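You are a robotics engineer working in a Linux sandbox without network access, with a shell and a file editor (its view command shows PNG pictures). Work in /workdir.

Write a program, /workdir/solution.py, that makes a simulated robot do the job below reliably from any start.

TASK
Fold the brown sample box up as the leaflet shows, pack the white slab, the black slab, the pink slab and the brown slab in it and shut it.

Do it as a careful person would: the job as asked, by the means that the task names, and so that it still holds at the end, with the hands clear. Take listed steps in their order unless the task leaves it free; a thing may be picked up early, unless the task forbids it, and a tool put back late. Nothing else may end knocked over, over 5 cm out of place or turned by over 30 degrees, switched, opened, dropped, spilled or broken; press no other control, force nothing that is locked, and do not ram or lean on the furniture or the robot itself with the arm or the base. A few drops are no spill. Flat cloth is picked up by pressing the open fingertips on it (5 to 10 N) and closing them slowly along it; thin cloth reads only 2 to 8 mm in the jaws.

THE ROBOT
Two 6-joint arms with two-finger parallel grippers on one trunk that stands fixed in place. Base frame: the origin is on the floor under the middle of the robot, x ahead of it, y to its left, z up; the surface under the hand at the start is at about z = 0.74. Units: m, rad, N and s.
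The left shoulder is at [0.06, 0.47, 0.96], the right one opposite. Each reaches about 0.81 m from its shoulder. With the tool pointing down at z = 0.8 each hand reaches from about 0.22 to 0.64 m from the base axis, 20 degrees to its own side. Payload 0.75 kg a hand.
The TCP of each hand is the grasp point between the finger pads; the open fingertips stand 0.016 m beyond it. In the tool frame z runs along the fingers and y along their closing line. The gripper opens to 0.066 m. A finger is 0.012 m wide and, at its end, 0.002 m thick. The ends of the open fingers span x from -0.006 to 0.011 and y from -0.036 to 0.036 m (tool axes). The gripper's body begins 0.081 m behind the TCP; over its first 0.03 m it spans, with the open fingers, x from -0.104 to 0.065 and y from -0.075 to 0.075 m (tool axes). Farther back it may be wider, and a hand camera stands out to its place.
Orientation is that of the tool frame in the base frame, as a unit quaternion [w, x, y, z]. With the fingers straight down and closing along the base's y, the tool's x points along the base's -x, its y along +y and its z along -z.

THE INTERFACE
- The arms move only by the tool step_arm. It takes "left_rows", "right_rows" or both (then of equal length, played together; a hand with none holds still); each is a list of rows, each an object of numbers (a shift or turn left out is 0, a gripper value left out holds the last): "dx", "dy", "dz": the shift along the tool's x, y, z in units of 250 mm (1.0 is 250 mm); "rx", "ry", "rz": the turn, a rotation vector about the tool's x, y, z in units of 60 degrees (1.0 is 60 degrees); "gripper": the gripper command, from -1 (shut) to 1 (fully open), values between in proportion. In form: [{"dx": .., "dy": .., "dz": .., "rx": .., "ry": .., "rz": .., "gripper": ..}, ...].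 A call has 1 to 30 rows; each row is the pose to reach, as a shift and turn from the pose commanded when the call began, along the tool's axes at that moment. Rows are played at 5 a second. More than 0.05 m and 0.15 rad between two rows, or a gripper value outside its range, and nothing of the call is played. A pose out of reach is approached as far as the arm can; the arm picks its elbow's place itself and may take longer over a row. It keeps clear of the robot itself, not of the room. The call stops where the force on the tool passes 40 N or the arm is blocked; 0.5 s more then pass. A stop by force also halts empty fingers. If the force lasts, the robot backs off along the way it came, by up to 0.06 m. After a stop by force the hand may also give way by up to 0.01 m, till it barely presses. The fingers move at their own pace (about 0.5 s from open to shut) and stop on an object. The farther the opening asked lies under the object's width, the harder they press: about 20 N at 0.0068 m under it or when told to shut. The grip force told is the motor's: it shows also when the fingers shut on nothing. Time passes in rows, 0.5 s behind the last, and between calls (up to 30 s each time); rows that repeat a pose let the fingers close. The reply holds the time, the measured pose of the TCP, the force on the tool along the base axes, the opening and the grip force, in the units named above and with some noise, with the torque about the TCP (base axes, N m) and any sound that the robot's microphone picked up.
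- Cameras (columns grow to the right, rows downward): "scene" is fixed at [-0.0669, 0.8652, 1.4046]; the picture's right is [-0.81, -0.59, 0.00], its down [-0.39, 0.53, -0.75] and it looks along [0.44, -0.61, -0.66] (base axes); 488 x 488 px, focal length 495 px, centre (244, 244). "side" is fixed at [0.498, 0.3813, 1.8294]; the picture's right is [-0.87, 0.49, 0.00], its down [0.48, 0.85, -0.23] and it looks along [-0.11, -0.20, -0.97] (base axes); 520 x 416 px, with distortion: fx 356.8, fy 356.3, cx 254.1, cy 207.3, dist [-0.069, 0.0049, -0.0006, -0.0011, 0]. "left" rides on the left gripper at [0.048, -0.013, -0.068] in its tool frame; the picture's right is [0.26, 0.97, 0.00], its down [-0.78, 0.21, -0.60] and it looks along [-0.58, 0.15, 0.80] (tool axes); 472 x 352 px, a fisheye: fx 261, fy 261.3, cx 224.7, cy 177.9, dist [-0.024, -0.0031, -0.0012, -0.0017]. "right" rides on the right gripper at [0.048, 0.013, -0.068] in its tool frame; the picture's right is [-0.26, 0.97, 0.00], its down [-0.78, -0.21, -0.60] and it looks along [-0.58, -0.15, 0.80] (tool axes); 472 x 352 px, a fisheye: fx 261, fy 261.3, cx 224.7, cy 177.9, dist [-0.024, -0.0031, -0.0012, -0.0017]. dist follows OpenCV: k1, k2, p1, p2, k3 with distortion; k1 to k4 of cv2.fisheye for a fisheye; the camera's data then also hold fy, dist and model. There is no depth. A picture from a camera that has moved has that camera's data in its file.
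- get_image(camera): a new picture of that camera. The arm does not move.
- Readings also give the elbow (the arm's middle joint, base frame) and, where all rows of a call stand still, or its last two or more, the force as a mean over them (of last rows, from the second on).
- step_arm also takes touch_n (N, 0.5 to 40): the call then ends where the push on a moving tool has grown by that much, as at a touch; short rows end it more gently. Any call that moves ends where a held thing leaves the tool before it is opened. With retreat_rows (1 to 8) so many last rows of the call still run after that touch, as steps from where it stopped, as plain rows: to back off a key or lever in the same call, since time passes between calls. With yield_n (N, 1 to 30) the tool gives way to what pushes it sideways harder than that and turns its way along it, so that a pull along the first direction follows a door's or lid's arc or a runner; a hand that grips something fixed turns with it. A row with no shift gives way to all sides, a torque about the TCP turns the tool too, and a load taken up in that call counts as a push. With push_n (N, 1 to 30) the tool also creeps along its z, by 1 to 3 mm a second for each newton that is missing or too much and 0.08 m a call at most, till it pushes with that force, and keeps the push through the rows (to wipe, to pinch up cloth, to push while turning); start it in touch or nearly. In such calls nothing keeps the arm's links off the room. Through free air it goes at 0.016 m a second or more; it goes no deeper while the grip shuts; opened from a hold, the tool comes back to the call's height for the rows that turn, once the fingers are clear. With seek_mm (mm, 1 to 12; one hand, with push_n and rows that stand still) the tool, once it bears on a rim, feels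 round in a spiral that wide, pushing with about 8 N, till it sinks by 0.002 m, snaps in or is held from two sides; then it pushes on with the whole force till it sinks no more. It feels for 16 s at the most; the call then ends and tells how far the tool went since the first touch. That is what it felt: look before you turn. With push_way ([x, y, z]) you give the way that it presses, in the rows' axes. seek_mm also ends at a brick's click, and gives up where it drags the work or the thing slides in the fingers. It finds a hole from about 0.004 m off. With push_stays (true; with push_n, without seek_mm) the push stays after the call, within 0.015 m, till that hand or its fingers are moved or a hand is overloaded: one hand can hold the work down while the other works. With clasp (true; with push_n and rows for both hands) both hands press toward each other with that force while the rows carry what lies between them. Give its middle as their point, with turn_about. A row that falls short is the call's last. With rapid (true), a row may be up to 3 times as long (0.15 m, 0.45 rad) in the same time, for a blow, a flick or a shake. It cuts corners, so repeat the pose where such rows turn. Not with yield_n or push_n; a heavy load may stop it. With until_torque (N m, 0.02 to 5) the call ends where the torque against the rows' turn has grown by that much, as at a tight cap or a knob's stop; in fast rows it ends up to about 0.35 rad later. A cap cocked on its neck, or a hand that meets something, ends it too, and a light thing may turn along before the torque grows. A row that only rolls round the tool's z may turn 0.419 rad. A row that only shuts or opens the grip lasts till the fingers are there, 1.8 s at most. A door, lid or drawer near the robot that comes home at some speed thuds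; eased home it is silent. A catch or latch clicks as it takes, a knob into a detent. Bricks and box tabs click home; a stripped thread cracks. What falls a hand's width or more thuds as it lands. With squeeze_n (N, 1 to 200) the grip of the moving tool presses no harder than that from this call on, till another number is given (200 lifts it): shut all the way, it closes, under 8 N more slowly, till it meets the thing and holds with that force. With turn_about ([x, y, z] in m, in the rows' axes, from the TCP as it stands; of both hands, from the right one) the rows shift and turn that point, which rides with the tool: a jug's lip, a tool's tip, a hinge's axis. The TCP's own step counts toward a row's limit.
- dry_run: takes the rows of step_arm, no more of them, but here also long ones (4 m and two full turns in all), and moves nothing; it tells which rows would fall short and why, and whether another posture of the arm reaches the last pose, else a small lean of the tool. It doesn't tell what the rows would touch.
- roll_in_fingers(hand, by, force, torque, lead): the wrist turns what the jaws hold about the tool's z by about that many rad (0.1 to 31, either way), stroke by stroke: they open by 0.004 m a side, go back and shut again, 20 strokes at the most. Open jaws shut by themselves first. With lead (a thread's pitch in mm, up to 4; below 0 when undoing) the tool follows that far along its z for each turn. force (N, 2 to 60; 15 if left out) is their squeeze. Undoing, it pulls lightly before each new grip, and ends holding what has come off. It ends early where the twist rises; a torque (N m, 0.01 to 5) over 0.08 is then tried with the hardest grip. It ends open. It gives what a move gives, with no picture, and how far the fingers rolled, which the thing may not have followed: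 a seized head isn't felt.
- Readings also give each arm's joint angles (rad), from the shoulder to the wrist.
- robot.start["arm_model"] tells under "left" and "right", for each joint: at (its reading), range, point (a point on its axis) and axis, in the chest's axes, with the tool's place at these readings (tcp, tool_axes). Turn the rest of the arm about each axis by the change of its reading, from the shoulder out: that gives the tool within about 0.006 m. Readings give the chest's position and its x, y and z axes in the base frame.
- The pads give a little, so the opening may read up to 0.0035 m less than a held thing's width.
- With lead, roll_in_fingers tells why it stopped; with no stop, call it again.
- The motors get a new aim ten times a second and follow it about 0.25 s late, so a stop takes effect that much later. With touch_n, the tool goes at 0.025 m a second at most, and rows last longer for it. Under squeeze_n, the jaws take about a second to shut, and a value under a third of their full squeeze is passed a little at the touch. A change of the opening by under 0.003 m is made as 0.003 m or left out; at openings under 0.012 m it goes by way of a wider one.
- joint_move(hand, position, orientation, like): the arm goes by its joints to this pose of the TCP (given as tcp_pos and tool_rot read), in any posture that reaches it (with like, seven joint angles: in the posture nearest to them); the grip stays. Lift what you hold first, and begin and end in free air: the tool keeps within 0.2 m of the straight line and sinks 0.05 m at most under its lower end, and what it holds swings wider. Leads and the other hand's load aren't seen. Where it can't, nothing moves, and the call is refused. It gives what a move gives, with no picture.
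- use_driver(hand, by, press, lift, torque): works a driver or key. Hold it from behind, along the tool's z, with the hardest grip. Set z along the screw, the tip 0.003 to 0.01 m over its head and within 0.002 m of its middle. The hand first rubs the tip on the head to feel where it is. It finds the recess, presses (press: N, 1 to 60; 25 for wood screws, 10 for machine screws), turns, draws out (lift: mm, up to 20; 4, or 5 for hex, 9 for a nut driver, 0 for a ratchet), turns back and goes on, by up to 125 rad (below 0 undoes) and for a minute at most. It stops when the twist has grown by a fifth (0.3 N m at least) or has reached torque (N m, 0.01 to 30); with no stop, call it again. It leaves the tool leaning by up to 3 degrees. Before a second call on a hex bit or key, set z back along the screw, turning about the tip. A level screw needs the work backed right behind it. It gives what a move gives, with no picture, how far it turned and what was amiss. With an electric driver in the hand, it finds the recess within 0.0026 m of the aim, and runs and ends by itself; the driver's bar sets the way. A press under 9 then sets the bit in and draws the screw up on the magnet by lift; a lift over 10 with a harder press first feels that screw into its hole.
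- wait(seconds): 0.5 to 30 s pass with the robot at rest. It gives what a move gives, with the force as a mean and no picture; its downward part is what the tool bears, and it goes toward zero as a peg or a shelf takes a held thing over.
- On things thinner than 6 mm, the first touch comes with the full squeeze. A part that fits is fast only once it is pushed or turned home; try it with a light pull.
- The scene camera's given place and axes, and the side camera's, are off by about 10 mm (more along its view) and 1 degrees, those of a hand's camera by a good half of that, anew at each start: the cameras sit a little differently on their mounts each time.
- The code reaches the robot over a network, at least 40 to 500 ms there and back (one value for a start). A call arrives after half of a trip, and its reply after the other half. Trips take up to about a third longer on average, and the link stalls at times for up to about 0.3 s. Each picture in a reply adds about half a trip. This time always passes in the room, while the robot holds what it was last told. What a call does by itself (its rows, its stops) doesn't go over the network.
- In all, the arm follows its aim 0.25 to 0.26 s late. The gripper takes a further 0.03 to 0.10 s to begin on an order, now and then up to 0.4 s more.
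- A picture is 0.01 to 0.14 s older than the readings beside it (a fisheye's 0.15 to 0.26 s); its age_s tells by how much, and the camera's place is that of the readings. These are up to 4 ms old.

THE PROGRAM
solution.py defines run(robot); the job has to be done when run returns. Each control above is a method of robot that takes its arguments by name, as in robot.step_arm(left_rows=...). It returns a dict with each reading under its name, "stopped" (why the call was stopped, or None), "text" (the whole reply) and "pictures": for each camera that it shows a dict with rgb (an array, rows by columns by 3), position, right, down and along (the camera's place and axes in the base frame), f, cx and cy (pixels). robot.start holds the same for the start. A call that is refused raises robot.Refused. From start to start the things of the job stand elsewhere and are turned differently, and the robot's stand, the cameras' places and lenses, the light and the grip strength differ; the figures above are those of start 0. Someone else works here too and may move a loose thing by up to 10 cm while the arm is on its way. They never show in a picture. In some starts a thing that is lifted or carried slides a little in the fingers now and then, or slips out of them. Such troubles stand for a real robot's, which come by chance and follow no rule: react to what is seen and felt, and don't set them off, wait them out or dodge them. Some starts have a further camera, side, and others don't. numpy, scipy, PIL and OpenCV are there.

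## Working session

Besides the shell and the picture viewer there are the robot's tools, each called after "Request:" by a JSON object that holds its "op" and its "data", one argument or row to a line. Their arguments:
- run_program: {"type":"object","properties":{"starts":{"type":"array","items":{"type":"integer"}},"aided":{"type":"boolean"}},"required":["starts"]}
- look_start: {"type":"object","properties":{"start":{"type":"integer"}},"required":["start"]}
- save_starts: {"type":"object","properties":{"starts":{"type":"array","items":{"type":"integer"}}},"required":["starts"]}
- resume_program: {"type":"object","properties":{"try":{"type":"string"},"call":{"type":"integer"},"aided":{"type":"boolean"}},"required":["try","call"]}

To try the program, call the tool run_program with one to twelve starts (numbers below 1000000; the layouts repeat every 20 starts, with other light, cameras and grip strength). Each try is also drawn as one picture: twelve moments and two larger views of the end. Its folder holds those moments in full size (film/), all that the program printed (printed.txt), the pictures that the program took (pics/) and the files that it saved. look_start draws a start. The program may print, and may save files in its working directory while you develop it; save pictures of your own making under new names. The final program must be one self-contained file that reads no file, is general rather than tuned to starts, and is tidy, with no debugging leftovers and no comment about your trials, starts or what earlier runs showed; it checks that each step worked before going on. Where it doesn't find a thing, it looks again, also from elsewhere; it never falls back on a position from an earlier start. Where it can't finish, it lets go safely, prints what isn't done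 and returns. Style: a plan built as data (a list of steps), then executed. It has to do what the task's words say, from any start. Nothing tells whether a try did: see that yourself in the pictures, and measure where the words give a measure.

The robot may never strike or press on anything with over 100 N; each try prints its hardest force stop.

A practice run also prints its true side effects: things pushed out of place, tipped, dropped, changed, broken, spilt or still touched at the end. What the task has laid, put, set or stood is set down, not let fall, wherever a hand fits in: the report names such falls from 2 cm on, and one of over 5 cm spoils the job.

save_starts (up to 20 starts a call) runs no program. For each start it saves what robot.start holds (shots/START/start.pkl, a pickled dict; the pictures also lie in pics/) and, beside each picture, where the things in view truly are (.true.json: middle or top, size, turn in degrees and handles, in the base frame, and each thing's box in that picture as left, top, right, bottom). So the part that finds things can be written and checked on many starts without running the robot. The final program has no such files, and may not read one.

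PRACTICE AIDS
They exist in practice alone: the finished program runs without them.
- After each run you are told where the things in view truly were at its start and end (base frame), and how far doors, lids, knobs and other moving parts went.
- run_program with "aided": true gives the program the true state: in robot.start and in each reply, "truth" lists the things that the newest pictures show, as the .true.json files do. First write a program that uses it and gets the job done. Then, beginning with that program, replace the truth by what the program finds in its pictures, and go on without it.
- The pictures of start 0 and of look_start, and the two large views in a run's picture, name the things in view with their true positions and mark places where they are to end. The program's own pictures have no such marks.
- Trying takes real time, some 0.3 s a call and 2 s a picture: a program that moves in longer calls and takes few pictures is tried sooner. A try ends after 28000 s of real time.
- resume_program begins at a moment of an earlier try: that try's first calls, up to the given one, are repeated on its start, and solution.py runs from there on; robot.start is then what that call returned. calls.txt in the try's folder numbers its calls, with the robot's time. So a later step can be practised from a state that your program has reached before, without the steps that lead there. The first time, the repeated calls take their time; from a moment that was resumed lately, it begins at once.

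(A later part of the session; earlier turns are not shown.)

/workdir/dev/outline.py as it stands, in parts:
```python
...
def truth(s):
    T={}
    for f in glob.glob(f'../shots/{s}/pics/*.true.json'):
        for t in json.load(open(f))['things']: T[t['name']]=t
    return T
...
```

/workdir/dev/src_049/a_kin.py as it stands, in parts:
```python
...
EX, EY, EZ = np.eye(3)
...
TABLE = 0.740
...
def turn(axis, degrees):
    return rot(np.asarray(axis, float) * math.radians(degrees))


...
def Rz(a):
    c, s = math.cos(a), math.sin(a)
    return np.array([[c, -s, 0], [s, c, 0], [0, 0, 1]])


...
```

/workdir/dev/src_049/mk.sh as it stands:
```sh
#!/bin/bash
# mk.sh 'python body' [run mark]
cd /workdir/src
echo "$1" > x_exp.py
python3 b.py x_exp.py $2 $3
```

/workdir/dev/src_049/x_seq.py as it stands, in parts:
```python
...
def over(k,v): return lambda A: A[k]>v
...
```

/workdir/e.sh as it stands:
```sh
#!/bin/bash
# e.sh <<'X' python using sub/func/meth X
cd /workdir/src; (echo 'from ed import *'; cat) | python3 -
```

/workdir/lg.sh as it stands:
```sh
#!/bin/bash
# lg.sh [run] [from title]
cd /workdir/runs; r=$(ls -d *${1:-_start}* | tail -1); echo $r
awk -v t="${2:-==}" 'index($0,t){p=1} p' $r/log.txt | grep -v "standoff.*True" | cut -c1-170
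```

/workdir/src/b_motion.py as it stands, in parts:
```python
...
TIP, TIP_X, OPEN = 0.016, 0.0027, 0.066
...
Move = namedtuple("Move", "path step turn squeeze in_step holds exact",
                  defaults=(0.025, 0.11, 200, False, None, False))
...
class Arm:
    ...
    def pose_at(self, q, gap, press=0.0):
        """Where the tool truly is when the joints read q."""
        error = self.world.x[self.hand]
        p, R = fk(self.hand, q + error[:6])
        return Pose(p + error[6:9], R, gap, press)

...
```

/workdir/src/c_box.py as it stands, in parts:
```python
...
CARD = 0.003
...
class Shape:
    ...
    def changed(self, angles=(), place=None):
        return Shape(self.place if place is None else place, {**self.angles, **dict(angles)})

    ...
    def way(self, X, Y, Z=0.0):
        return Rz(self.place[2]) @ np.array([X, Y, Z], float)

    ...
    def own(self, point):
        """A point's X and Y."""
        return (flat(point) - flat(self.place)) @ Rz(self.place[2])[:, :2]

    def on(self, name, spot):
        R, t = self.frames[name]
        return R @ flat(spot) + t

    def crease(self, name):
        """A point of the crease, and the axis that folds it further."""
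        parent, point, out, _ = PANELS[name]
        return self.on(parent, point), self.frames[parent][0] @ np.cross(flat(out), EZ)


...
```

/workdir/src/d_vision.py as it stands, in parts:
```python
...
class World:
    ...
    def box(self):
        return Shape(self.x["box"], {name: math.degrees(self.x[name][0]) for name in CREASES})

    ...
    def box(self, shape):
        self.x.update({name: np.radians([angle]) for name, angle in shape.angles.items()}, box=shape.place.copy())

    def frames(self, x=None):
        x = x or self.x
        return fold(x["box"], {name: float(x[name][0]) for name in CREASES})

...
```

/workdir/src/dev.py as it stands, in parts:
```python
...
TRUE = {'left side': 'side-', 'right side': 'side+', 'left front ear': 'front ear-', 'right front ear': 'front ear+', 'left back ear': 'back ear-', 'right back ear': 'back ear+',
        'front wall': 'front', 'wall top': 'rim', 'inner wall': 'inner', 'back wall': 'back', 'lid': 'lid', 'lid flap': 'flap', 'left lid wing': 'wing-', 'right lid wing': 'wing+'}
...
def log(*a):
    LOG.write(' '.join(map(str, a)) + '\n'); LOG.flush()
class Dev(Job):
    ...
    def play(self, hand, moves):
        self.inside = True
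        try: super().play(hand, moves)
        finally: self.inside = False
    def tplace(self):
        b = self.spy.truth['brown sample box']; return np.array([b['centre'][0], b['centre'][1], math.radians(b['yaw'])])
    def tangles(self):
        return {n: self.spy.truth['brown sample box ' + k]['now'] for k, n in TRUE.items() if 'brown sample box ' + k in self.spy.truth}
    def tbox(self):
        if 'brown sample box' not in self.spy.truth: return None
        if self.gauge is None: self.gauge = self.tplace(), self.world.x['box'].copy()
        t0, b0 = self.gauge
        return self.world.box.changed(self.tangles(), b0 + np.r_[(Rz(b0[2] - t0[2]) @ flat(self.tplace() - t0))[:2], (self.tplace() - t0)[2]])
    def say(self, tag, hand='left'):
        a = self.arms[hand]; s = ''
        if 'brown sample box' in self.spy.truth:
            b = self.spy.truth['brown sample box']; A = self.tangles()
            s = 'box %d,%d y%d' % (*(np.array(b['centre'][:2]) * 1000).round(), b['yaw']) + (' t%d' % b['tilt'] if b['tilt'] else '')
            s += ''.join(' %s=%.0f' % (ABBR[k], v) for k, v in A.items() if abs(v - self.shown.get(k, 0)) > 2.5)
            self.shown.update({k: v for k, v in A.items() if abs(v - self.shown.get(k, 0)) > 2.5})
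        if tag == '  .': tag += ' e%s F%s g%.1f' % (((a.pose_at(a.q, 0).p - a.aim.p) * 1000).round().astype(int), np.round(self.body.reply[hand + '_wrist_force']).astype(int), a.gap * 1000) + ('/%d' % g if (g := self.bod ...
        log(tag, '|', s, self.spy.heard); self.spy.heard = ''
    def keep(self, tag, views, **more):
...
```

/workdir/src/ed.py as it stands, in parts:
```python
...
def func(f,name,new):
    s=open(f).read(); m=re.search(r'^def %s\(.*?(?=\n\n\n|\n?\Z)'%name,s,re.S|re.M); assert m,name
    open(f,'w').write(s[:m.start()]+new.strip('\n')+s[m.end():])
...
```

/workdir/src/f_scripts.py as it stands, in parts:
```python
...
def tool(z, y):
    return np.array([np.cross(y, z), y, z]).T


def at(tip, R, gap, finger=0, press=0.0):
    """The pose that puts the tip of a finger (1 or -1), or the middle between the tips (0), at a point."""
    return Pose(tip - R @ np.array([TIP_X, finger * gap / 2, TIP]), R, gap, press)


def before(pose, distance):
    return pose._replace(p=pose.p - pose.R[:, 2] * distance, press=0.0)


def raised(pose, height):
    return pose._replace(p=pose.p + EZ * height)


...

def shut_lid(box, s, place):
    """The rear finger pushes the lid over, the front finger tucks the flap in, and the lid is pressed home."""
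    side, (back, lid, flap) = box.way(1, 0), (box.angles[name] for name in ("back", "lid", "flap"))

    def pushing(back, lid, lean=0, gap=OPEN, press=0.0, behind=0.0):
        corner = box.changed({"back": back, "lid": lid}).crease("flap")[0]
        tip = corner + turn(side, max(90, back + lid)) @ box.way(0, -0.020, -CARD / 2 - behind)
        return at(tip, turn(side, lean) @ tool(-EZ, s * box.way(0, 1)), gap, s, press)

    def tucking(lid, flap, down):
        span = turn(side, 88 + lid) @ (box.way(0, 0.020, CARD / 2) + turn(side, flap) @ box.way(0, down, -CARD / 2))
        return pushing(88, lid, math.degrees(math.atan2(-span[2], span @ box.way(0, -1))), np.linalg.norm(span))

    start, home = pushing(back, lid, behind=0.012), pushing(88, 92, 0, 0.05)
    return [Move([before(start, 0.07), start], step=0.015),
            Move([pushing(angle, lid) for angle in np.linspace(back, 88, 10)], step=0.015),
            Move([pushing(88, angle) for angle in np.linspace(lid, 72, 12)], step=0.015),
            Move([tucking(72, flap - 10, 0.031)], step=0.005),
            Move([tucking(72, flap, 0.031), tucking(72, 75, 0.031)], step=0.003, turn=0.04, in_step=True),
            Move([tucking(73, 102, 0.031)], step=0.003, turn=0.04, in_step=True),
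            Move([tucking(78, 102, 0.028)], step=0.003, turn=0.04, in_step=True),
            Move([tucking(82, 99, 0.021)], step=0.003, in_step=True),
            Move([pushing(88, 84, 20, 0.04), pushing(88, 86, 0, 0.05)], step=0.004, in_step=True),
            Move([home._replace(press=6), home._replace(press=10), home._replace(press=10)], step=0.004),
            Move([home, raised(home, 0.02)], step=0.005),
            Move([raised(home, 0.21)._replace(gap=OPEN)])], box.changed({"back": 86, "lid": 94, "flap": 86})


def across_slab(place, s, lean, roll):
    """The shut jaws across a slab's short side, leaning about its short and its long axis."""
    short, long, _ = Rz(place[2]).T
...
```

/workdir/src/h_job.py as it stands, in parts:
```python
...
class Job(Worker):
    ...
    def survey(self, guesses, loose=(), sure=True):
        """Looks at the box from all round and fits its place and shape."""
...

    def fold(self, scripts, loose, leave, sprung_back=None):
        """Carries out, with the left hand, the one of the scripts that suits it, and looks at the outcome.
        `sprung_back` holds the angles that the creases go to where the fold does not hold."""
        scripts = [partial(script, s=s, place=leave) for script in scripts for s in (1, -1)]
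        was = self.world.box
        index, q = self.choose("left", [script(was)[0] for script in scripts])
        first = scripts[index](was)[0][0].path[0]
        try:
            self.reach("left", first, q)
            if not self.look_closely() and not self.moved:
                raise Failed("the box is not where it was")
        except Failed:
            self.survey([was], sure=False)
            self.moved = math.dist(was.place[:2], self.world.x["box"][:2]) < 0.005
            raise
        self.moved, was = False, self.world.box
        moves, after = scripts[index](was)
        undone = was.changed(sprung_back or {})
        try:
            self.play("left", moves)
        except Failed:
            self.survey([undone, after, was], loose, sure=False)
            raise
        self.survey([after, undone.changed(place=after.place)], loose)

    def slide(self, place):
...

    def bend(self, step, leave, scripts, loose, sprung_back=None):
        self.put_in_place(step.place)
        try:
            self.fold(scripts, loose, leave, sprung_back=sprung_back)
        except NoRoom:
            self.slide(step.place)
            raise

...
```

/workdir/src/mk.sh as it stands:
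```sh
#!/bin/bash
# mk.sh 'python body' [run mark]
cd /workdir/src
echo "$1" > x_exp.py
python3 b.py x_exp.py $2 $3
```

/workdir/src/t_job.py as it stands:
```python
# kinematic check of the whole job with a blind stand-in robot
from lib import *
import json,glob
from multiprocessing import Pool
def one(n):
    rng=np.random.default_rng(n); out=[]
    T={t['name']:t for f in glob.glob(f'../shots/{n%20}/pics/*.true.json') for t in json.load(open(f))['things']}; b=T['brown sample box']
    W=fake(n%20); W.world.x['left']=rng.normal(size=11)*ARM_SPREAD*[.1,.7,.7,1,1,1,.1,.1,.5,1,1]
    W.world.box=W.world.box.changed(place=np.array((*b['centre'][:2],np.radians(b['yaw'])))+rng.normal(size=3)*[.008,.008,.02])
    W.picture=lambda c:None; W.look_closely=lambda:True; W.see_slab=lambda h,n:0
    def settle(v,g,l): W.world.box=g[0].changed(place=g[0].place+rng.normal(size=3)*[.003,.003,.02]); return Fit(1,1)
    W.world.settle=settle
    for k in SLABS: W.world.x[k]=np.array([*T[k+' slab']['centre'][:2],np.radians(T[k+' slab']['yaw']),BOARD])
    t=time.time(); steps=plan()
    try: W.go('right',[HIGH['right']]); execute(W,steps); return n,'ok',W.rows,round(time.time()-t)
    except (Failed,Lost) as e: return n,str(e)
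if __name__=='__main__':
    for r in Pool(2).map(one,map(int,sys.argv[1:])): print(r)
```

```bash
cd /workdir; ./e.sh <<'E'
sub('f_scripts.py',"""        corner = box.changed({"back": back, "lid": lid}).crease("flap")[0]
        tip = corner + turn(side, max(90, back + lid)) @ box.way(0, -0.020, -CARD / 2 - behind)
        return at(tip, turn(side, lean) @ tool(-EZ, s * box.way(0, 1)), gap, s, press)
""","""        corner = box.changed({"back": back, "lid": lid}).crease("flap")[0]
        slope = np.clip(90, back + lid, back + lid + flap)
        tip = corner + turn(side, slope) @ box.way(0, -0.020, -CARD / 2 - behind)
        return at(tip, turn(side, lean + min(0, slope - 90)) @ tool(-EZ, s * box.way(0, 1)), gap, s, press)
""")
sub('f_scripts.py',"behind=0.012)","behind=0.014)")
sub('h_job.py',"""        undone = was.changed(sprung_back or {})
        try:
            self.play("left", moves)
        except Failed:
            self.survey([undone, after, was], loose, sure=False)
            raise
        self.survey([after, undone.changed(place=after.place)], loose)
""","""        undone = [was.changed(sprung_back)] * bool(sprung_back) + [was]
        try:
            self.play("left", moves)
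        except Failed:
            self.survey([undone[0], after] + undone[1:], loose, sure=False)
            raise
        self.survey([after] + [shape.changed(place=after.place) for shape in undone], loose)
""")
sub('h_job.py',"sprung_back=None):\n        \"\"\"Carries","sprung_back=()):\n        \"\"\"Carries")
sub('h_job.py',"def bend(self, step, leave, scripts, loose, sprung_back=None):","def bend(self, step, leave, scripts, loose, sprung_back=()):")
E
cd src; ./mk.sh "FROM='shut'; TRIES=2" 064_start7 783; python3 t_job.py 7 | tail -5
```

```text
064_start7 call 783
Trouble at 'bend the near side up': the left hand has no room to work there
(7, 'ok', 2667, 6)
```

Request:
{"op": "resume_program", "data": {
  "try": "064_start7",
  "call": 783,
  "aided": true
}}

```text
start 7: the program ran to its end; ended at 1540 s after 68 calls; force stops 1, the hardest at 40 N; side effects: none; picture: runs/065_start7/film.png
truly, at the start (base frame, m): brown sample box middle [0.316, 0.169, 0.741], turned 10.0 degrees; white slab middle [0.497, -0.215, 0.759], turned 113.0 degrees; brown sample box inside top [0.315, 0.171, 0.743], turned 10.0 degrees; black slab middle [0.465, -0.132, 0.759], turned 108.0 degrees; pink slab middle [0.399, -0.253, 0.759], turned 110.0 degrees; brown slab middle [0.367, -0.17, 0.759], turned 115.0 degrees; brown sample box right side middle [0.431, 0.19, 0.741], turned to 0.0 degrees (shut 90.0, open 0.0); brown sample box right front ear middle [0.453, 0.069, 0.741], turned to -0.0 degrees (shut 90.0, open 0.0); brown sample box front wall middle [0.338, 0.049, 0.741], turned to -0.0 degrees (shut 90.0, open 0.0); brown sample box wall top middle [0.343, 0.02, 0.741], turned to -0.0 degrees (shut 90.0, open 0.0); brown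 sample box right back ear middle [0.409, 0.31, 0.741], turned to 0.0 degrees (shut 90.0, open 0.0); brown sample box back wall middle [0.294, 0.289, 0.741], turned to -0.0 degrees (shut 90.0, open 0.0); brown sample box inner wall middle [0.348, -0.008, 0.741], turned to 0.0 degrees (shut 90.0, open 0.0); brown sample box left side middle [0.201, 0.148, 0.741], turned to 0.0 degrees (shut 90.0, open 0.0); brown sample box left front ear middle [0.223, 0.027, 0.741], turned to -0.0 degrees (shut 90.0, open 0.0); brown sample box left back ear middle [0.179, 0.268, 0.741], turned to 0.0 degrees (shut 90.0, open 0.0)
truly, at the end (base frame, m): brown sample box middle [0.384, 0.157, 0.741], turned 1.0 degrees; white slab middle [0.419, 0.201, 0.753], turned 1.0 degrees; brown sample box inside top [0.384, 0.159, 0.743], turned 1.0 degrees; black slab middle [0.347, 0.202, 0.753], turned 0.0 degrees; pink slab middle [0.42, 0.124, 0.753], turned 0.0 degrees; brown slab middle [0.346, 0.126, 0.753], turned 0.0 degrees; brown sample box lid flap middle [0.383, 0.22, 0.974], turned to 20.0 degrees (shut 90.0, open 0.0); brown sample box right lid wing middle [0.469, 0.24, 0.867], turned to 91.2 degrees (shut 90.0, open 0.0); brown sample box lid middle [0.383, 0.259, 0.869], turned to 54.8 degrees (shut 90.0, open 0.0); brown sample box left lid wing middle [0.296, 0.238, 0.867], turned to 89.1 degrees (shut 90.0, open 0.0); brown sample box right side middle [0.476, 0.158, 0.767], turned to 89.2 degrees (shut 90.0, open 0.0); brown sample box right back ear middle [0.446, 0.253, 0.767], turned to 86.6 degrees (shut 90.0, open 0.0); sample job board middle [0.432, -0.192, 0.744], turned 111.0 degrees; brown sample box wall top middle [0.385, 0.063, 0.793], turned to 89.9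 degrees (shut 90.0, open 0.0); brown sample box back wall middle [0.383, 0.269, 0.762], turned to 51.8 degrees (shut 90.0, open 0.0); brown sample box inner wall middle [0.385, 0.067, 0.767], turned to 89.3 degrees (shut 90.0, open 0.0)
truly, parts that move: brown sample box right side turns from 90 (shut) to 0 (open) degrees: 0 at the start, 0 to 89.2 on the way, 89.2 at the end; brown sample box right front ear turns from 90 (shut) to 0 (open) degrees: -0 at the start, -0 to 89.6 on the way, 89.6 at the end; brown sample box front wall turns from 90 (shut) to 0 (open) degrees: -0 at the start, -0 to 89.4 on the way, 89.4 at the end; brown sample box wall top turns from 90 (shut) to 0 (open) degrees: -0 at the start, -0 to 90 on the way, 89.9 at the end; brown sample box right back ear turns from 90 (shut) to 0 (open) degrees: 0 at the start, 0 to 102.3 on the way, 86.6 at the end; brown sample box back wall turns from 90 (shut) to 0 (open) degrees: -0 at the start, -0 to 81.7 on the way, 51.8 at the end; brown sample box inner wall turns from 90 (shut) to 0 (open) degrees: 0 at the start, 0 to 90.2 on the way, 89.3 at the end; brown sample box left side turns from 90 (shut) to 0 (open) degrees: 0 at the start, 0 to 89.3 on the way, 89.1 at the end
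Trouble at 'shut the lid': @850 at 40 N (the readings are from after the stop); the commanded pose is now the measured one
STOPPED could not shut the lid
851 calls 162 s
```

```bash
cd /workdir; ./lg.sh 065
```

```text
065_start7
== shut the lid (mark 783, 0 s)
  survey#1 q0.92 B19 L5 FL45 d[1 0 0]  | box 373,246 y0 S-=89 S+=89 FE-=90 FE+=90 BE-=82 BE+=81 F=89 R=90 I=89 B=20 L=3 FL=48 W-=90 W+=92 
  . e[0 0 1] F[4 2 6] g65.9 | box 373,246 y0 
  . e[-1  0  0] F[-12   7  -5] g65.9 | box 373,246 y0 BE-=89 BE+=89 B=82 L=14 
  . e[0 1 0] F[-10  10   1] g65.9 | box 373,246 y0 L=69 
  . e[-1 -1  1] F[ 11 -11  -2] g49.6 | box 373,246 y0 
  . e[-1 -3  0] F[-11  13   1] g43.9 | box 373,246 y0 L=76 FL=60 
  . e[-3 -4  1] F[-12  16   2] g35.5 | box 373,247 y0 FL=85 
  . e[-1 -2  0] F[-14  18   4] g32.3 | box 373,254 y0 L=81 FL=75 
  . e[ 0 -3  2] F[ 12 -20  -4] g29.4 | box 373,254 y0 FL=68 
  . e[1 0 1] F[ 12 -12  -3] g50.6 | box 373,254 y0 L=84 FL=49 
  . e[1 2 3] F[ 2  0 28] g51.0 | box 373,254 y0 L=90 FL=1 
  . e[ 0  1 -1] F[-2  2 -8] g50.6 | box 373,254 y0 L=85 FL=20 
  . e[-1  0 -2] F[-2  1 -8] g64.0 | box 373,254 y0 L=52 
  survey#3 q0.89 B49 L51 d[-1  1  0] FL+22 | box 373,254 y0 BE-=86 BE+=86 B=48 
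== shut the lid (mark 817, 92 s)
  survey#4 q0.93 B45 L55 FL19 d[ 0  0 -1] BE++4 | box 373,254 y0 
  . e[ 1 -1  2] F[ 2 -1  6] g64.0 | box 373,254 y0 
  . e[ 6  5 10] F[-8 14 13] g65.1/3 | box 380,184 y1 BE+=97 B=63 L=61 
  STOP@833 stopped in row 11 (left hand): the force on the tool passed its limit at 40 N (the readings are from after the
  . e[0 0 0] F[-2  1 -1] g64.7 | box 384,157 y1 BE-=101 BE+=102 FL=16 
  . e[ 0 -1  8] F[ 1  0 -7] g64.0 | box 384,157 y1 BE-=88 BE+=88 FL=20 
  . e[-1  1  6] F[-1  1 -8] g64.0 | box 384,157 y1 B=57 
  find#6 [-1.7 -3.  -2.7] | box 384,157 y1 B=52 L=55 
  survey#7 q0.92 B51 L55 d[-1  0  0] FL-7 W--4 | box 384,157 y1 
  FAILED stopped in row 11 (left hand): the force on the tool passed its limit at 40 N (the readings are from after the stop); the commanded pose is now the measured one
end | box 384,157 y1 
```

View /workdir/runs/065_start7/film.png

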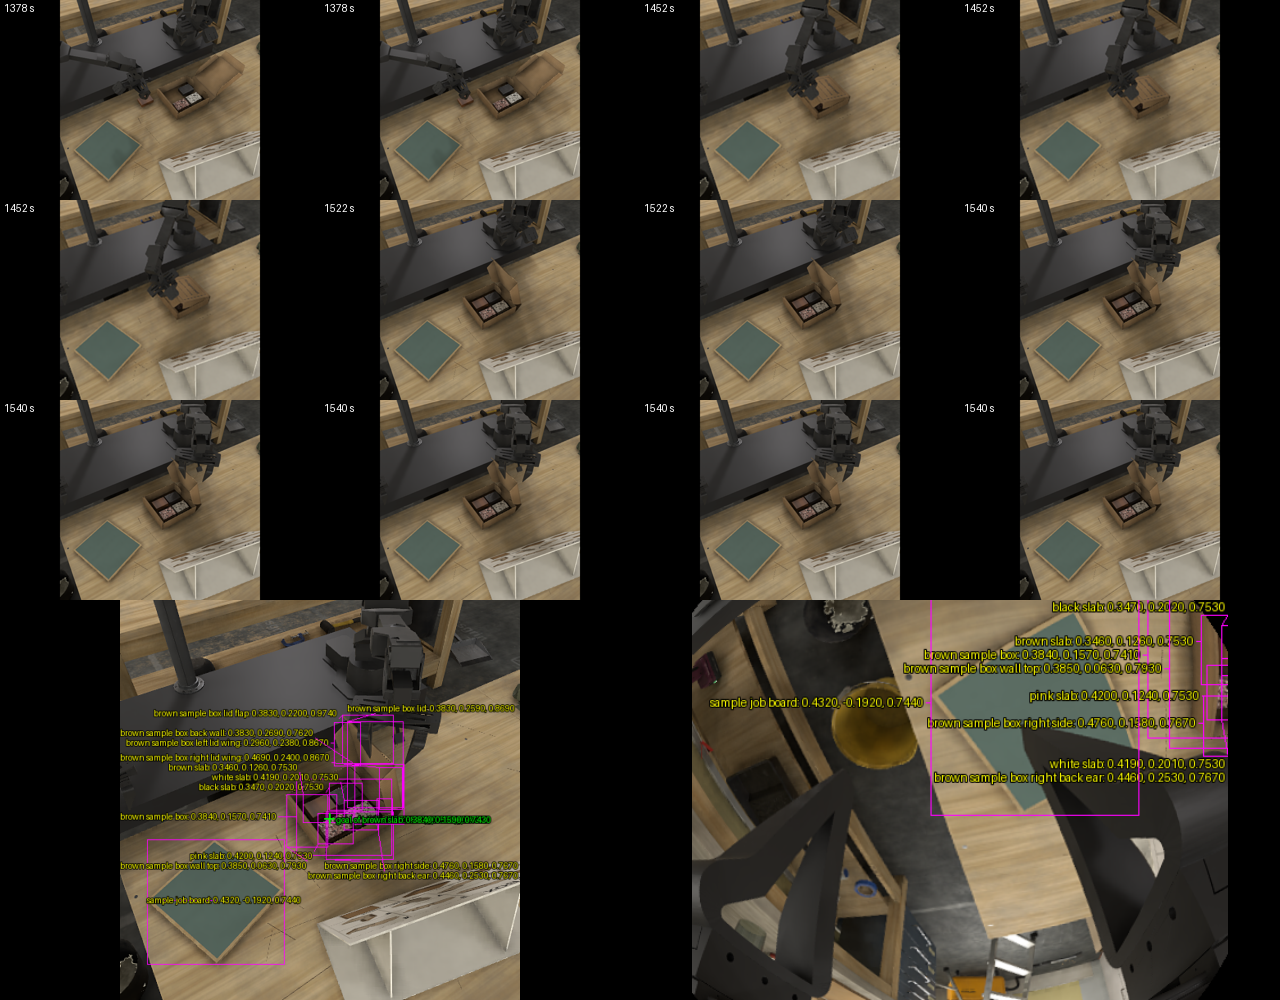

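```bash
cd /workdir
./e.sh <<'E'
func('f_scripts.py','shut_lid','''def shut_lid(box, s, place):
    """The rear finger pushes the lid over, the front finger tucks the flap in, and the lid is pressed home. While
    they tuck, both fingertips creep toward the flap's crease: so they pinch it, and do not shove the box."""
    side, (back, lid, flap) = box.way(1, 0), (box.angles[name] for name in ("back", "lid", "flap"))

    def pushing(back, lid, lean=0, gap=OPEN, press=0.0, behind=0.0, up=0.023):
        corner = box.changed({"back": back, "lid": lid}).crease("flap")[0]
        slope = np.clip(90, back + lid, back + lid + flap)
        tip = corner + turn(side, slope) @ box.way(0, -up, -CARD / 2 - behind)
        return at(tip, turn(side, lean + min(0, slope - 90)) @ tool(-EZ, s * box.way(0, 1)), gap, s, press)

    def tucking(lid, flap, down, up=0.020):
        span = turn(side, 88 + lid) @ (box.way(0, up, CARD / 2) + turn(side, flap) @ box.way(0, down, -CARD / 2))
        lean = math.degrees(math.atan2(-span[2], span @ box.way(0, -1)))
        return pushing(88, lid, lean, np.linalg.norm(span), up=up)

    start, home = pushing(back, lid, behind=0.014), pushing(88, 92, 0, 0.05)
    return [Move([before(start, 0.07), start], step=0.015),
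            Move([pushing(angle, lid) for angle in np.linspace(back, 88, 10)], step=0.015),
            Move([pushing(88, angle) for angle in np.linspace(lid, 72, 12)], step=0.015),
            Move([tucking(72, flap - 10, 0.035, 0.023)], step=0.005),
            Move([tucking(72, flap, 0.035, 0.023), tucking(72, 78, 0.031, 0.0215)], step=0.003, turn=0.04, in_step=True),
            Move([tucking(73, 104, 0.028)], step=0.003, turn=0.04, in_step=True),
            Move([tucking(78, 104, 0.026)], step=0.003, turn=0.04, in_step=True),
            Move([tucking(82, 100, 0.021)], step=0.003, in_step=True),
            Move([pushing(88, 84, 20, 0.04), pushing(88, 86, 0, 0.05)], step=0.004, in_step=True),
            Move([home._replace(press=6), home._replace(press=10), home._replace(press=10)], step=0.004),
            Move([home, raised(home, 0.02)], step=0.005),
            Move([raised(home, 0.21)._replace(gap=OPEN)])], box.changed({"back": 86, "lid": 94, "flap": 86})
''')
sub('dev.py',"""        return {n: self.spy.truth['brown sample box ' + k]['now'] for k, n in TRUE.items() if 'brown sample box ' + k in self.spy.truth}
""","""        A = {n: self.spy.truth['brown sample box ' + k]['now'] for k, n in TRUE.items() if 'brown sample box ' + k in self.spy.truth}
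        if self.title == 'shut the lid' and 'lid' in A:
            l = self.spy.truth['brown sample box lid']; v = np.subtract(l['centre'], l['pivot']) @ Rz(self.tplace()[2])
            A['back'] = (math.degrees(math.atan2(v[2], v[1])) + 60) % 360 - 60 - A['lid']
        return A
""")
sub('dev.py',"""        log(tag, '|', s, self.spy.heard)""","""        if tag.startswith('  .') and self.title == 'shut the lid' and (t := self.tbox()):
            P = a.pose_at(a.q, a.gap); tips = sorted((P.p + P.R @ [TIP_X, k * a.gap / 2, TIP] for k in (1, -1)), key=lambda p: -p[1])
            (u, v), tip = [((p - t.frames[n][1]) @ t.frames[n][0] - [0, .3295, -.0015]) * 1000 for p, n in zip(tips, ('lid', 'flap'))], t.on('flap', (0, .373))
            s += ' a%.0f(%+.0f) b%.0f(%+.0f) tip %.0f,%.0f' % (-u[1], -u[2], v[1], -v[2], t.own(tip)[1] * 1000, (tip[2] - TABLE) * 1000)
        log(tag, '|', s, self.spy.heard)""")
E
cd src; ./mk.sh "FROM='shut'; TRIES=1" 064_start7 783
```

```text
064_start7 call 783
```

Request:
{"op": "resume_program", "data": {
  "try": "064_start7",
  "call": 783,
  "aided": true
}}

```text
start 7: the program ran to its end; ended at 1487 s after 40 calls; force stops 1, the hardest at 46 N; side effects: none; picture: runs/066_start7/film.png
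truly, at the start (base frame, m): brown sample box middle [0.316, 0.169, 0.741], turned 10.0 degrees; white slab middle [0.497, -0.215, 0.759], turned 113.0 degrees; brown sample box inside top [0.315, 0.171, 0.743], turned 10.0 degrees; black slab middle [0.465, -0.132, 0.759], turned 108.0 degrees; pink slab middle [0.399, -0.253, 0.759], turned 110.0 degrees; brown slab middle [0.367, -0.17, 0.759], turned 115.0 degrees; brown sample box right side middle [0.431, 0.19, 0.741], turned to 0.0 degrees (shut 90.0, open 0.0); brown sample box right front ear middle [0.453, 0.069, 0.741], turned to -0.0 degrees (shut 90.0, open 0.0); brown sample box front wall middle [0.338, 0.049, 0.741], turned to -0.0 degrees (shut 90.0, open 0.0); brown sample box wall top middle [0.343, 0.02, 0.741], turned to -0.0 degrees (shut 90.0, open 0.0); brown sample box right back ear middle [0.409, 0.31, 0.741], turned to 0.0 degrees (shut 90.0, open 0.0); brown sample box back wall middle [0.294, 0.289, 0.741], turned to -0.0 degrees (shut 90.0, open 0.0); brown sample box inner wall middle [0.348, -0.008, 0.741], turned to 0.0 degrees (shut 90.0, open 0.0); brown sample box left side middle [0.201, 0.148, 0.741], turned to 0.0 degrees (shut 90.0, open 0.0); brown sample box left front ear middle [0.223, 0.027, 0.741], turned to -0.0 degrees (shut 90.0, open 0.0); brown sample box left back ear middle [0.179, 0.268, 0.741], turned to 0.0 degrees (shut 90.0, open 0.0)
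truly, at the end (base frame, m): brown sample box middle [0.375, 0.245, 0.741], turned 1.0 degrees; white slab middle [0.41, 0.29, 0.753], turned 1.0 degrees; pink slab middle [0.411, 0.211, 0.753], turned 0.0 degrees; brown sample box right lid wing middle [0.462, 0.249, 0.794], turned to 92.1 degrees (shut 90.0, open 0.0); brown sample box lid middle [0.375, 0.256, 0.813], turned to 80.7 degrees (shut 90.0, open 0.0); brown sample box right side middle [0.467, 0.246, 0.767], turned to 89.4 degrees (shut 90.0, open 0.0); brown sample box lid flap middle [0.376, 0.162, 0.813], turned to 88.8 degrees (shut 90.0, open 0.0); brown sample box right back ear middle [0.438, 0.339, 0.767], turned to 89.4 degrees (shut 90.0, open 0.0); sample job board middle [0.432, -0.192, 0.744], turned 111.0 degrees; brown sample box wall top middle [0.376, 0.152, 0.792], turned to 92.6 degrees (shut 90.0, open 0.0); brown sample box back wall middle [0.374, 0.344, 0.767], turned to 86.4 degrees (shut 90.0, open 0.0); brown sample box left lid wing middle [0.289, 0.247, 0.794], turned to 90.4 degrees (shut 90.0, open 0.0); brown sample box inner wall middle [0.376, 0.156, 0.767], turned to 86.6 degrees (shut 90.0, open 0.0); brown sample box front wall middle [0.376, 0.148, 0.767], turned to 89.4 degrees (shut 90.0, open 0.0); brown sample box left side middle [0.284, 0.244, 0.767], turned to 89.4 degrees (shut 90.0, open 0.0); box leaflet middle [0.739, 0.15, 0.873], turned -102.0 degrees
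truly, parts that move: brown sample box right side turns from 90 (shut) to 0 (open) degrees: 0 at the start, 0 to 89.4 on the way, 89.4 at the end; brown sample box right front ear turns from 90 (shut) to 0 (open) degrees: -0 at the start, -0 to 89.6 on the way, 89.6 at the end; brown sample box front wall turns from 90 (shut) to 0 (open) degrees: -0 at the start, -0 to 89.4 on the way, 89.4 at the end; brown sample box wall top turns from 90 (shut) to 0 (open) degrees: -0 at the start, -0 to 92.6 on the way, 92.6 at the end; brown sample box right back ear turns from 90 (shut) to 0 (open) degrees: 0 at the start, 0 to 89.4 on the way, 89.4 at the end; brown sample box back wall turns from 90 (shut) to 0 (open) degrees: -0 at the start, -0 to 86.4 on the way, 86.4 at the end; brown sample box inner wall turns from 90 (shut) to 0 (open) degrees: 0 at the start, 0 to 90.2 on the way, 86.6 at the end; brown sample box left side turns from 90 (shut) to 0 (open) degrees: 0 at the start, 0 to 89.4 on the way, 89.4 at the end
Trouble at 'shut the lid': @822 at 46 N (the readings are from after the stop); the commanded pose is now the measured one
STOPPED could not shut the lid
823 calls 99 s
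```

```bash
cd /workdir; ./lg.sh 066
```

```text
066_start7
== shut the lid (mark 783, 0 s)
  survey#1 q0.91 B21 L3 FL47 d[1 1 0]  | box 373,246 y0 S-=89 S+=89 FE-=90 FE+=90 BE-=82 BE+=81 F=89 R=90 I=89 B=21 L=3 FL=48 W-=90 W+=92 
  . e[-1  0  1] F[4 2 6] g65.9 | box 373,246 y0 a4(+26) b-22(-52) tip 324,135 
  . e[-1  1  0] F[-12   7  -5] g65.9 | box 373,246 y0 BE-=89 BE+=89 B=80 L=13 a22(+1) b35(-57) tip 61,261 
  . e[-1  1  1] F[-9 11  2] g65.9 | box 373,246 y0 B=90 L=69 a26(-1) b41(+10) tip -113,97 
  . e[-1  0  0] F[-11  10  -1] g56.1 | box 373,246 y0 a25(-0) b33(+5) tip -113,95 
  . e[-1 -2  1] F[-10  13   2] g44.3 | box 373,246 y0 B=85 L=75 FL=70 a18(+1) b32(+1) tip -99,80 
  . e[-1 -3  2] F[-9  9  2] g32.1 | box 373,247 y0 FL=90 a13(-1) b28(+1) tip -85,71 
  . e[-2 -3  1] F[-13  17   3] g32.3 | box 373,248 y0 L=80 a14(-0) b27(+1) tip -88,54 
  . e[-1 -2 10] F[  8 -17   4] g30.2/3 | box 373,248 y0 a13(-1) b24(+3) tip -89,52 
  . e[ 3 -4 22] F[ 2 -5 18] g51.7 | box 375,245 y1 a15(-0) b10(+34) tip -89,52 
  STOP@805 stopped in row 4 (left hand): the force on the tool passed its limit at 46 N (the readings are from after the 
  . e[0 0 0] F[1 0 2] g52.9 | box 375,245 y1 R=93 I=87 a15(-0) b10(+35) tip -89,52 
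  . e[ 2 -1  6] F[-2  3 -7] g49.3 | box 375,245 y1 a11(+7) b1(+36) tip -88,52 
  . e[ 1 -2  8] F[-1  2 -6] g59.2 | box 375,245 y1 a5(+49) b-39(+52) tip -88,52 
  find#3 [-0.7  1.2  1.4] | box 375,245 y1 
  survey#4 q0.91 B88 L78 d[ 1  1 -1] FL-6 BE+-7 BE--8 W--4 | box 375,245 y1 
  FAILED stopped in row 4 (left hand): the force on the tool passed its limit at 46 N (the readings are from after the stop); the commanded pose is now the measured one
end | box 375,245 y1 
```

```bash
cd /workdir; ./e.sh <<'E'
func('f_scripts.py','shut_lid','''def shut_lid(box, s, place):
    """The rear finger pushes the lid over. Then the fingertips pinch the flap's crease, so that the flap is tucked
    under without the box being shoved, and lead it in. The lid is pressed home."""
    side, (back, lid, flap) = box.way(1, 0), (box.angles[name] for name in ("back", "lid", "flap"))

    def pushing(back, lid, lean=0, gap=OPEN, press=0.0, behind=0.0, up=0.027):
        corner = box.changed({"back": back, "lid": lid}).crease("flap")[0]
        slope = np.clip(90, back + lid, back + lid + flap)
        tip = corner + turn(side, slope) @ box.way(0, -up, -CARD / 2 - behind)
        return at(tip, turn(side, lean + min(0, slope - 90)) @ tool(-EZ, s * box.way(0, 1)), gap, s, press)

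    def tucking(back, lid, flap, down, up=0.027):
        span = turn(side, back + lid) @ (box.way(0, up, CARD / 2) + turn(side, flap) @ box.way(0, down, -CARD / 2))
        lean = math.degrees(math.atan2(-span[2], span @ box.way(0, -1)))
        return pushing(back, lid, lean, np.linalg.norm(span), up=up)

    def gently(*poses):
        return Move(list(poses), step=0.003, turn=0.04, in_step=True)

    start, home = pushing(back, lid, behind=0.014), pushing(88, 92, 0, 0.05)
    return [Move([before(start, 0.07), start], step=0.015),
            Move([pushing(angle, lid) for angle in np.linspace(back, 88, 10)], step=0.015),
            Move([pushing(88, angle) for angle in np.linspace(lid, 72, 12)], step=0.015),
            Move([tucking(88, 72, flap - 10, 0.033)], step=0.005),
            gently(tucking(88, 72, flap, 0.033), tucking(84, 76, 78, 0.030)),
            gently(tucking(83, 78, 106, 0.027, 0.026)),
            gently(tucking(83, 83, 106, 0.027, 0.026)),
            gently(tucking(84, 86, 100, 0.022, 0.026)),
            Move([pushing(88, 84, 20, 0.044), pushing(88, 86, 0, 0.05)], step=0.004, in_step=True),
            Move([home._replace(press=6), home._replace(press=10), home._replace(press=10)], step=0.004),
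            Move([home, raised(home, 0.02)], step=0.005),
            Move([raised(home, 0.21)._replace(gap=OPEN)])], box.changed({"back": 86, "lid": 94, "flap": 86})
''')
E
cd src; ./mk.sh "FROM='shut'; TRIES=1" 064_start7 783
```

```text
064_start7 call 783
```

Request:
{"op": "resume_program", "data": {
  "try": "064_start7",
  "call": 783,
  "aided": true
}}

```text
start 7: the program ran to its end; ended at 1485 s after 36 calls; force stops 0; side effects: none; picture: runs/067_start7/film.png
truly, at the start (base frame, m): brown sample box middle [0.316, 0.169, 0.741], turned 10.0 degrees; white slab middle [0.497, -0.215, 0.759], turned 113.0 degrees; brown sample box inside top [0.315, 0.171, 0.743], turned 10.0 degrees; black slab middle [0.465, -0.132, 0.759], turned 108.0 degrees; pink slab middle [0.399, -0.253, 0.759], turned 110.0 degrees; brown slab middle [0.367, -0.17, 0.759], turned 115.0 degrees; brown sample box right side middle [0.431, 0.19, 0.741], turned to 0.0 degrees (shut 90.0, open 0.0); brown sample box right front ear middle [0.453, 0.069, 0.741], turned to -0.0 degrees (shut 90.0, open 0.0); brown sample box front wall middle [0.338, 0.049, 0.741], turned to -0.0 degrees (shut 90.0, open 0.0); brown sample box wall top middle [0.343, 0.02, 0.741], turned to -0.0 degrees (shut 90.0, open 0.0); brown sample box right back ear middle [0.409, 0.31, 0.741], turned to 0.0 degrees (shut 90.0, open 0.0); brown sample box back wall middle [0.294, 0.289, 0.741], turned to -0.0 degrees (shut 90.0, open 0.0); brown sample box inner wall middle [0.348, -0.008, 0.741], turned to 0.0 degrees (shut 90.0, open 0.0); brown sample box left side middle [0.201, 0.148, 0.741], turned to 0.0 degrees (shut 90.0, open 0.0); brown sample box left front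 ear middle [0.223, 0.027, 0.741], turned to -0.0 degrees (shut 90.0, open 0.0); brown sample box left back ear middle [0.179, 0.268, 0.741], turned to 0.0 degrees (shut 90.0, open 0.0)
truly, at the end (base frame, m): brown sample box middle [0.371, 0.273, 0.741], turned 0.0 degrees; white slab middle [0.406, 0.316, 0.753], turned 0.0 degrees; brown sample box inside top [0.371, 0.275, 0.743], turned 0.0 degrees; black slab middle [0.335, 0.318, 0.753], turned -1.0 degrees; pink slab middle [0.407, 0.235, 0.753], turned -1.0 degrees; brown slab middle [0.334, 0.237, 0.753], turned -1.0 degrees; brown sample box lid flap middle [0.371, 0.378, 0.978], turned to 22.9 degrees (shut 90.0, open 0.0); brown sample box right lid wing middle [0.457, 0.377, 0.87], turned to 92.1 degrees (shut 90.0, open 0.0); brown sample box lid middle [0.371, 0.397, 0.869], turned to 50.9 degrees (shut 90.0, open 0.0); brown sample box right side middle [0.463, 0.273, 0.767], turned to 89.1 degrees (shut 90.0, open 0.0); brown sample box left lid wing middle [0.284, 0.377, 0.87], turned to 90.4 degrees (shut 90.0, open 0.0); brown sample box wall top middle [0.371, 0.18, 0.793], turned to 89.0 degrees (shut 90.0, open 0.0); brown sample box right back ear middle [0.435, 0.368, 0.767], turned to 85.9 degrees (shut 90.0, open 0.0); sample job board middle [0.432, -0.192, 0.744], turned 111.0 degrees; brown sample box inner wall middle [0.371, 0.183, 0.768], turned to 90.2 degrees (shut 90.0, open 0.0); brown sample box front wall middle [0.371, 0.176, 0.767], turned to 89.4 degrees (shut 90.0, open 0.0)
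truly, parts that move: brown sample box right side turns from 90 (shut) to 0 (open) degrees: 0 at the start, 0 to 89.1 on the way, 89.1 at the end; brown sample box right front ear turns from 90 (shut) to 0 (open) degrees: -0 at the start, -0 to 89.6 on the way, 89.6 at the end; brown sample box front wall turns from 90 (shut) to 0 (open) degrees: -0 at the start, -0 to 89.4 on the way, 89.4 at the end; brown sample box wall top turns from 90 (shut) to 0 (open) degrees: -0 at the start, -0 to 90 on the way, 89 at the end; brown sample box right back ear turns from 90 (shut) to 0 (open) degrees: 0 at the start, 0 to 88.9 on the way, 85.9 at the end; brown sample box back wall turns from 90 (shut) to 0 (open) degrees: -0 at the start, -0 to 80.9 on the way, 44.7 at the end; brown sample box inner wall turns from 90 (shut) to 0 (open) degrees: 0 at the start, 0 to 90.2 on the way, 90.2 at the end; brown sample box left side turns from 90 (shut) to 0 (open) degrees: 0 at the start, 0 to 89.2 on the way, 89.1 at the end
STOPPED could not shut the lid
819 calls 104 s
```

```bash
cd /workdir; ./lg.sh
```

```text
067_start7
== shut the lid (mark 783, 0 s)
  survey#1 q0.90 B20 L4 FL46 d[1 0 0]  | box 373,246 y0 S-=89 S+=89 FE-=90 FE+=90 BE-=82 BE+=81 F=89 R=90 I=89 B=21 L=3 FL=48 W-=90 W+=92 
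  . e[-1  0  1] F[3 3 5] g65.9 | box 373,246 y0 a8(+29) b-25(-53) tip 324,135 
  . e[0 1 0] F[-12   8  -3] g65.9 | box 373,246 y0 BE-=89 BE+=89 B=81 L=13 a26(+1) b33(-59) tip 56,260 
  . e[-1  0  2] F[-7  8  3] g65.9 | box 373,246 y0 B=87 L=72 FL=15 a25(-2) b41(-15) tip -115,122 
  . e[-1 -4  3] F[ 11 -15   1] g59.0/3 | box 373,248 y0 L=75 FL=10 a18(-1) b41(-14) tip -113,123 
  STOP@800 stopped in row 11 (left hand): the held thing left the tool; the commanded pose is now the measured one
  . e[ 0 -4  6] F[-12  14   0] g44.7 | box 372,267 y0 FL=25 a2(-1) b41(-13) tip -116,107 
  . e[ 1 -5 10] F[-11  13   2] g34.9 | box 371,273 y0 FL=30 a-5(-3) b37(-14) tip -114,106 
  . e[ 1 -5 10] F[-12  14   3] g34.7 | box 371,273 y0 L=79 a-5(-4) b38(-16) tip -117,91 
  . e[ 1 -5 11] F[ 11 -18  -3] g34.7 | box 371,273 y0 L=81 FL=22 a-6(-3) b37(-15) tip -121,85 
  . e[ 4 -3 10] F[ 12 -12  -2] g49.6 | box 371,273 y0 L=85 FL=30 a-6(-3) b52(+19) tip -121,64 
  . e[ 1 -1  4] F[ 0  0 11] g49.3 | box 371,273 y0 L=92 FL=3 a-2(-0) b51(+2) tip -127,55 
  . e[ 2 -3  8] F[-2  1 -8] g49.6 | box 371,273 y0 L=84 FL=23 a-8(-3) b56(+12) tip -123,72 
  . e[-1  0  8] F[-2  0 -8] g63.6 | box 371,273 y0 B=45 L=51 a-71(-188) b169(-201) tip 94,257 
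  survey#3 q0.86 B40 L56 d[ 0 -1  0] B-4 L+6 FL+28 | box 371,273 y0 BE-=86 BE+=86 
end | box 371,273 y0 
```

```bash
cd /workdir; ./e.sh <<'E'
sub('f_scripts.py',"behind=0.0, up=0.027):","behind=0.0, up=0.020):")
sub('f_scripts.py',"            Move([tucking(88, 72, flap - 10, 0.033)], step=0.005),\n            gently(tucking(88, 72, flap, 0.033), tucking(84, 76, 78, 0.030)),","            Move([tucking(88, 72, flap - 15, 0.032, 0.020), tucking(86, 74, flap - 10, 0.032)], step=0.005),\n            gently(tucking(86, 74, flap, 0.032), tucking(84, 76, 78, 0.030)),")
sub('f_scripts.py',"Move([pushing(88, 84, 20, 0.044), pushing(88, 86, 0, 0.05)], step=0.004, in_step=True),","Move([pushing(88, 84, 20, 0.044, up=0.026), pushing(88, 86, 0, 0.05)], step=0.004, in_step=True),")
E
cd src; ./mk.sh "FROM='shut'; TRIES=1" 064_start7 783
```

```text
064_start7 call 783
```

Request:
{"op": "resume_program", "data": {
  "try": "064_start7",
  "call": 783,
  "aided": true
}}

```text
start 7: the program ran to its end; ended at 1484 s after 35 calls; force stops 0; side effects: none; picture: runs/068_start7/film.png
truly, at the start (base frame, m): brown sample box middle [0.316, 0.169, 0.741], turned 10.0 degrees; white slab middle [0.497, -0.215, 0.759], turned 113.0 degrees; brown sample box inside top [0.315, 0.171, 0.743], turned 10.0 degrees; black slab middle [0.465, -0.132, 0.759], turned 108.0 degrees; pink slab middle [0.399, -0.253, 0.759], turned 110.0 degrees; brown slab middle [0.367, -0.17, 0.759], turned 115.0 degrees; brown sample box right side middle [0.431, 0.19, 0.741], turned to 0.0 degrees (shut 90.0, open 0.0); brown sample box right front ear middle [0.453, 0.069, 0.741], turned to -0.0 degrees (shut 90.0, open 0.0); brown sample box front wall middle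 [0.338, 0.049, 0.741], turned to -0.0 degrees (shut 90.0, open 0.0); brown sample box wall top middle [0.343, 0.02, 0.741], turned to -0.0 degrees (shut 90.0, open 0.0); brown sample box right back ear middle [0.409, 0.31, 0.741], turned to 0.0 degrees (shut 90.0, open 0.0); brown sample box back wall middle [0.294, 0.289, 0.741], turned to -0.0 degrees (shut 90.0, open 0.0); brown sample box inner wall middle [0.348, -0.008, 0.741], turned to 0.0 degrees (shut 90.0, open 0.0); brown sample box left side middle [0.201, 0.148, 0.741], turned to 0.0 degrees (shut 90.0, open 0.0); brown sample box left front ear middle [0.223, 0.027, 0.741], turned to -0.0 degrees (shut 90.0, open 0.0); brown sample box left back ear middle [0.179, 0.268, 0.741], turned to 0.0 degrees (shut 90.0, open 0.0)
truly, at the end (base frame, m): brown sample box middle [0.373, 0.26, 0.741], turned 0.0 degrees; white slab middle [0.409, 0.304, 0.753], turned 0.0 degrees; brown sample box inside top [0.373, 0.262, 0.743], turned 0.0 degrees; black slab middle [0.337, 0.307, 0.753], turned -1.0 degrees; pink slab middle [0.409, 0.224, 0.753], turned -1.0 degrees; brown slab middle [0.336, 0.226, 0.753], turned -1.0 degrees; brown sample box lid flap middle [0.374, 0.347, 0.978], turned to 20.4 degrees (shut 90.0, open 0.0); brown sample box right lid wing middle [0.46, 0.354, 0.87], turned to 92.1 degrees (shut 90.0, open 0.0); brown sample box lid middle [0.374, 0.374, 0.87], turned to 51.5 degrees (shut 90.0, open 0.0); brown sample box left lid wing middle [0.287, 0.354, 0.87], turned to 90.4 degrees (shut 90.0, open 0.0); brown sample box right side middle [0.465, 0.26, 0.767], turned to 89.2 degrees (shut 90.0, open 0.0); brown sample box right back ear middle [0.437, 0.355, 0.767], turned to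 86.3 degrees (shut 90.0, open 0.0); brown sample box wall top middle [0.373, 0.167, 0.793], turned to 89.9 degrees (shut 90.0, open 0.0); sample job board middle [0.432, -0.192, 0.744], turned 111.0 degrees; brown sample box inner wall middle [0.373, 0.171, 0.767], turned to 89.3 degrees (shut 90.0, open 0.0); brown sample box back wall middle [0.374, 0.374, 0.761], turned to 48.8 degrees (shut 90.0, open 0.0)
truly, parts that move: brown sample box right side turns from 90 (shut) to 0 (open) degrees: 0 at the start, 0 to 89.2 on the way, 89.2 at the end; brown sample box right front ear turns from 90 (shut) to 0 (open) degrees: -0 at the start, -0 to 89.6 on the way, 89.6 at the end; brown sample box front wall turns from 90 (shut) to 0 (open) degrees: -0 at the start, -0 to 89.4 on the way, 89.4 at the end; brown sample box wall top turns from 90 (shut) to 0 (open) degrees: -0 at the start, -0 to 90 on the way, 89.9 at the end; brown sample box right back ear turns from 90 (shut) to 0 (open) degrees: 0 at the start, 0 to 88.9 on the way, 86.3 at the end; brown sample box back wall turns from 90 (shut) to 0 (open) degrees: -0 at the start, -0 to 81.1 on the way, 48.8 at the end; brown sample box inner wall turns from 90 (shut) to 0 (open) degrees: 0 at the start, 0 to 90.2 on the way, 89.3 at the end; brown sample box left side turns from 90 (shut) to 0 (open) degrees: 0 at the start, 0 to 89.2 on the way, 89.2 at the end
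STOPPED could not shut the lid
818 calls 101 s
```

```bash
cd /workdir; ./lg.sh
```

```text
068_start7
== shut the lid (mark 783, 0 s)
  survey#1 q0.91 B20 L4 FL46 d[1 0 0]  | box 373,246 y0 S-=89 S+=89 FE-=90 FE+=90 BE-=82 BE+=81 F=89 R=90 I=89 B=21 L=3 FL=48 W-=90 W+=92 
  . e[0 0 1] F[4 2 6] g65.9 | box 373,246 y0 a3(+24) b-18(-53) tip 324,135 
  . e[-1  0  0] F[-12   7  -6] g65.9 | box 373,246 y0 BE-=89 BE+=89 B=81 L=13 a19(+1) b37(-54) tip 56,260 
  . e[1 1 1] F[-10  11   1] g65.9 | box 373,246 y0 B=90 L=69 a22(-1) b43(+12) tip -112,97 
  . e[ 0 -1  2] F[ 7 -8 -3] g57.3 | box 373,246 y0 a28(-1) b31(+5) tip -112,98 
  . e[-1 -3  1] F[-10  11   2] g46.0 | box 373,246 y0 B=85 L=75 FL=73 a25(+1) b29(+0) tip -97,78 
  . e[-1 -3  1] F[-10  12   1] g34.0 | box 373,260 y0 a12(+1) b25(+0) tip -98,69 
  . e[-1 -2  1] F[-12  15   2] g34.2 | box 373,260 y0 L=81 a13(+1) b26(-0) tip -99,54 
  . e[-1 -3  1] F[  8 -13  -5] g34.2 | box 373,260 y0 L=84 FL=64 a12(+1) b25(+0) tip -106,46 
  . e[ 1 -1  0] F[ 11 -12  -3] g50.4 | box 373,260 y0 B=90 FL=49 a7(-0) b31(+28) tip -117,40 
  . e[0 0 3] F[-1  1 22] g50.6 | box 373,260 y0 L=89 FL=1 a8(-0) b43(-1) tip -129,56 
  . e[ 0  1 -1] F[-2  2 -8] g50.4 | box 373,260 y0 L=84 FL=20 a7(-0) b42(+9) tip -127,62 
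  . e[ 0  0 -1] F[-1  2 -9] g65.9 | box 373,260 y0 B=49 L=52 a-73(-156) b157(-177) tip 73,256 
  survey#3 q0.88 B48 L52 d[0 1 0] FL+26 | box 373,260 y0 BE-=86 BE+=86 
end | box 373,260 y0 
```

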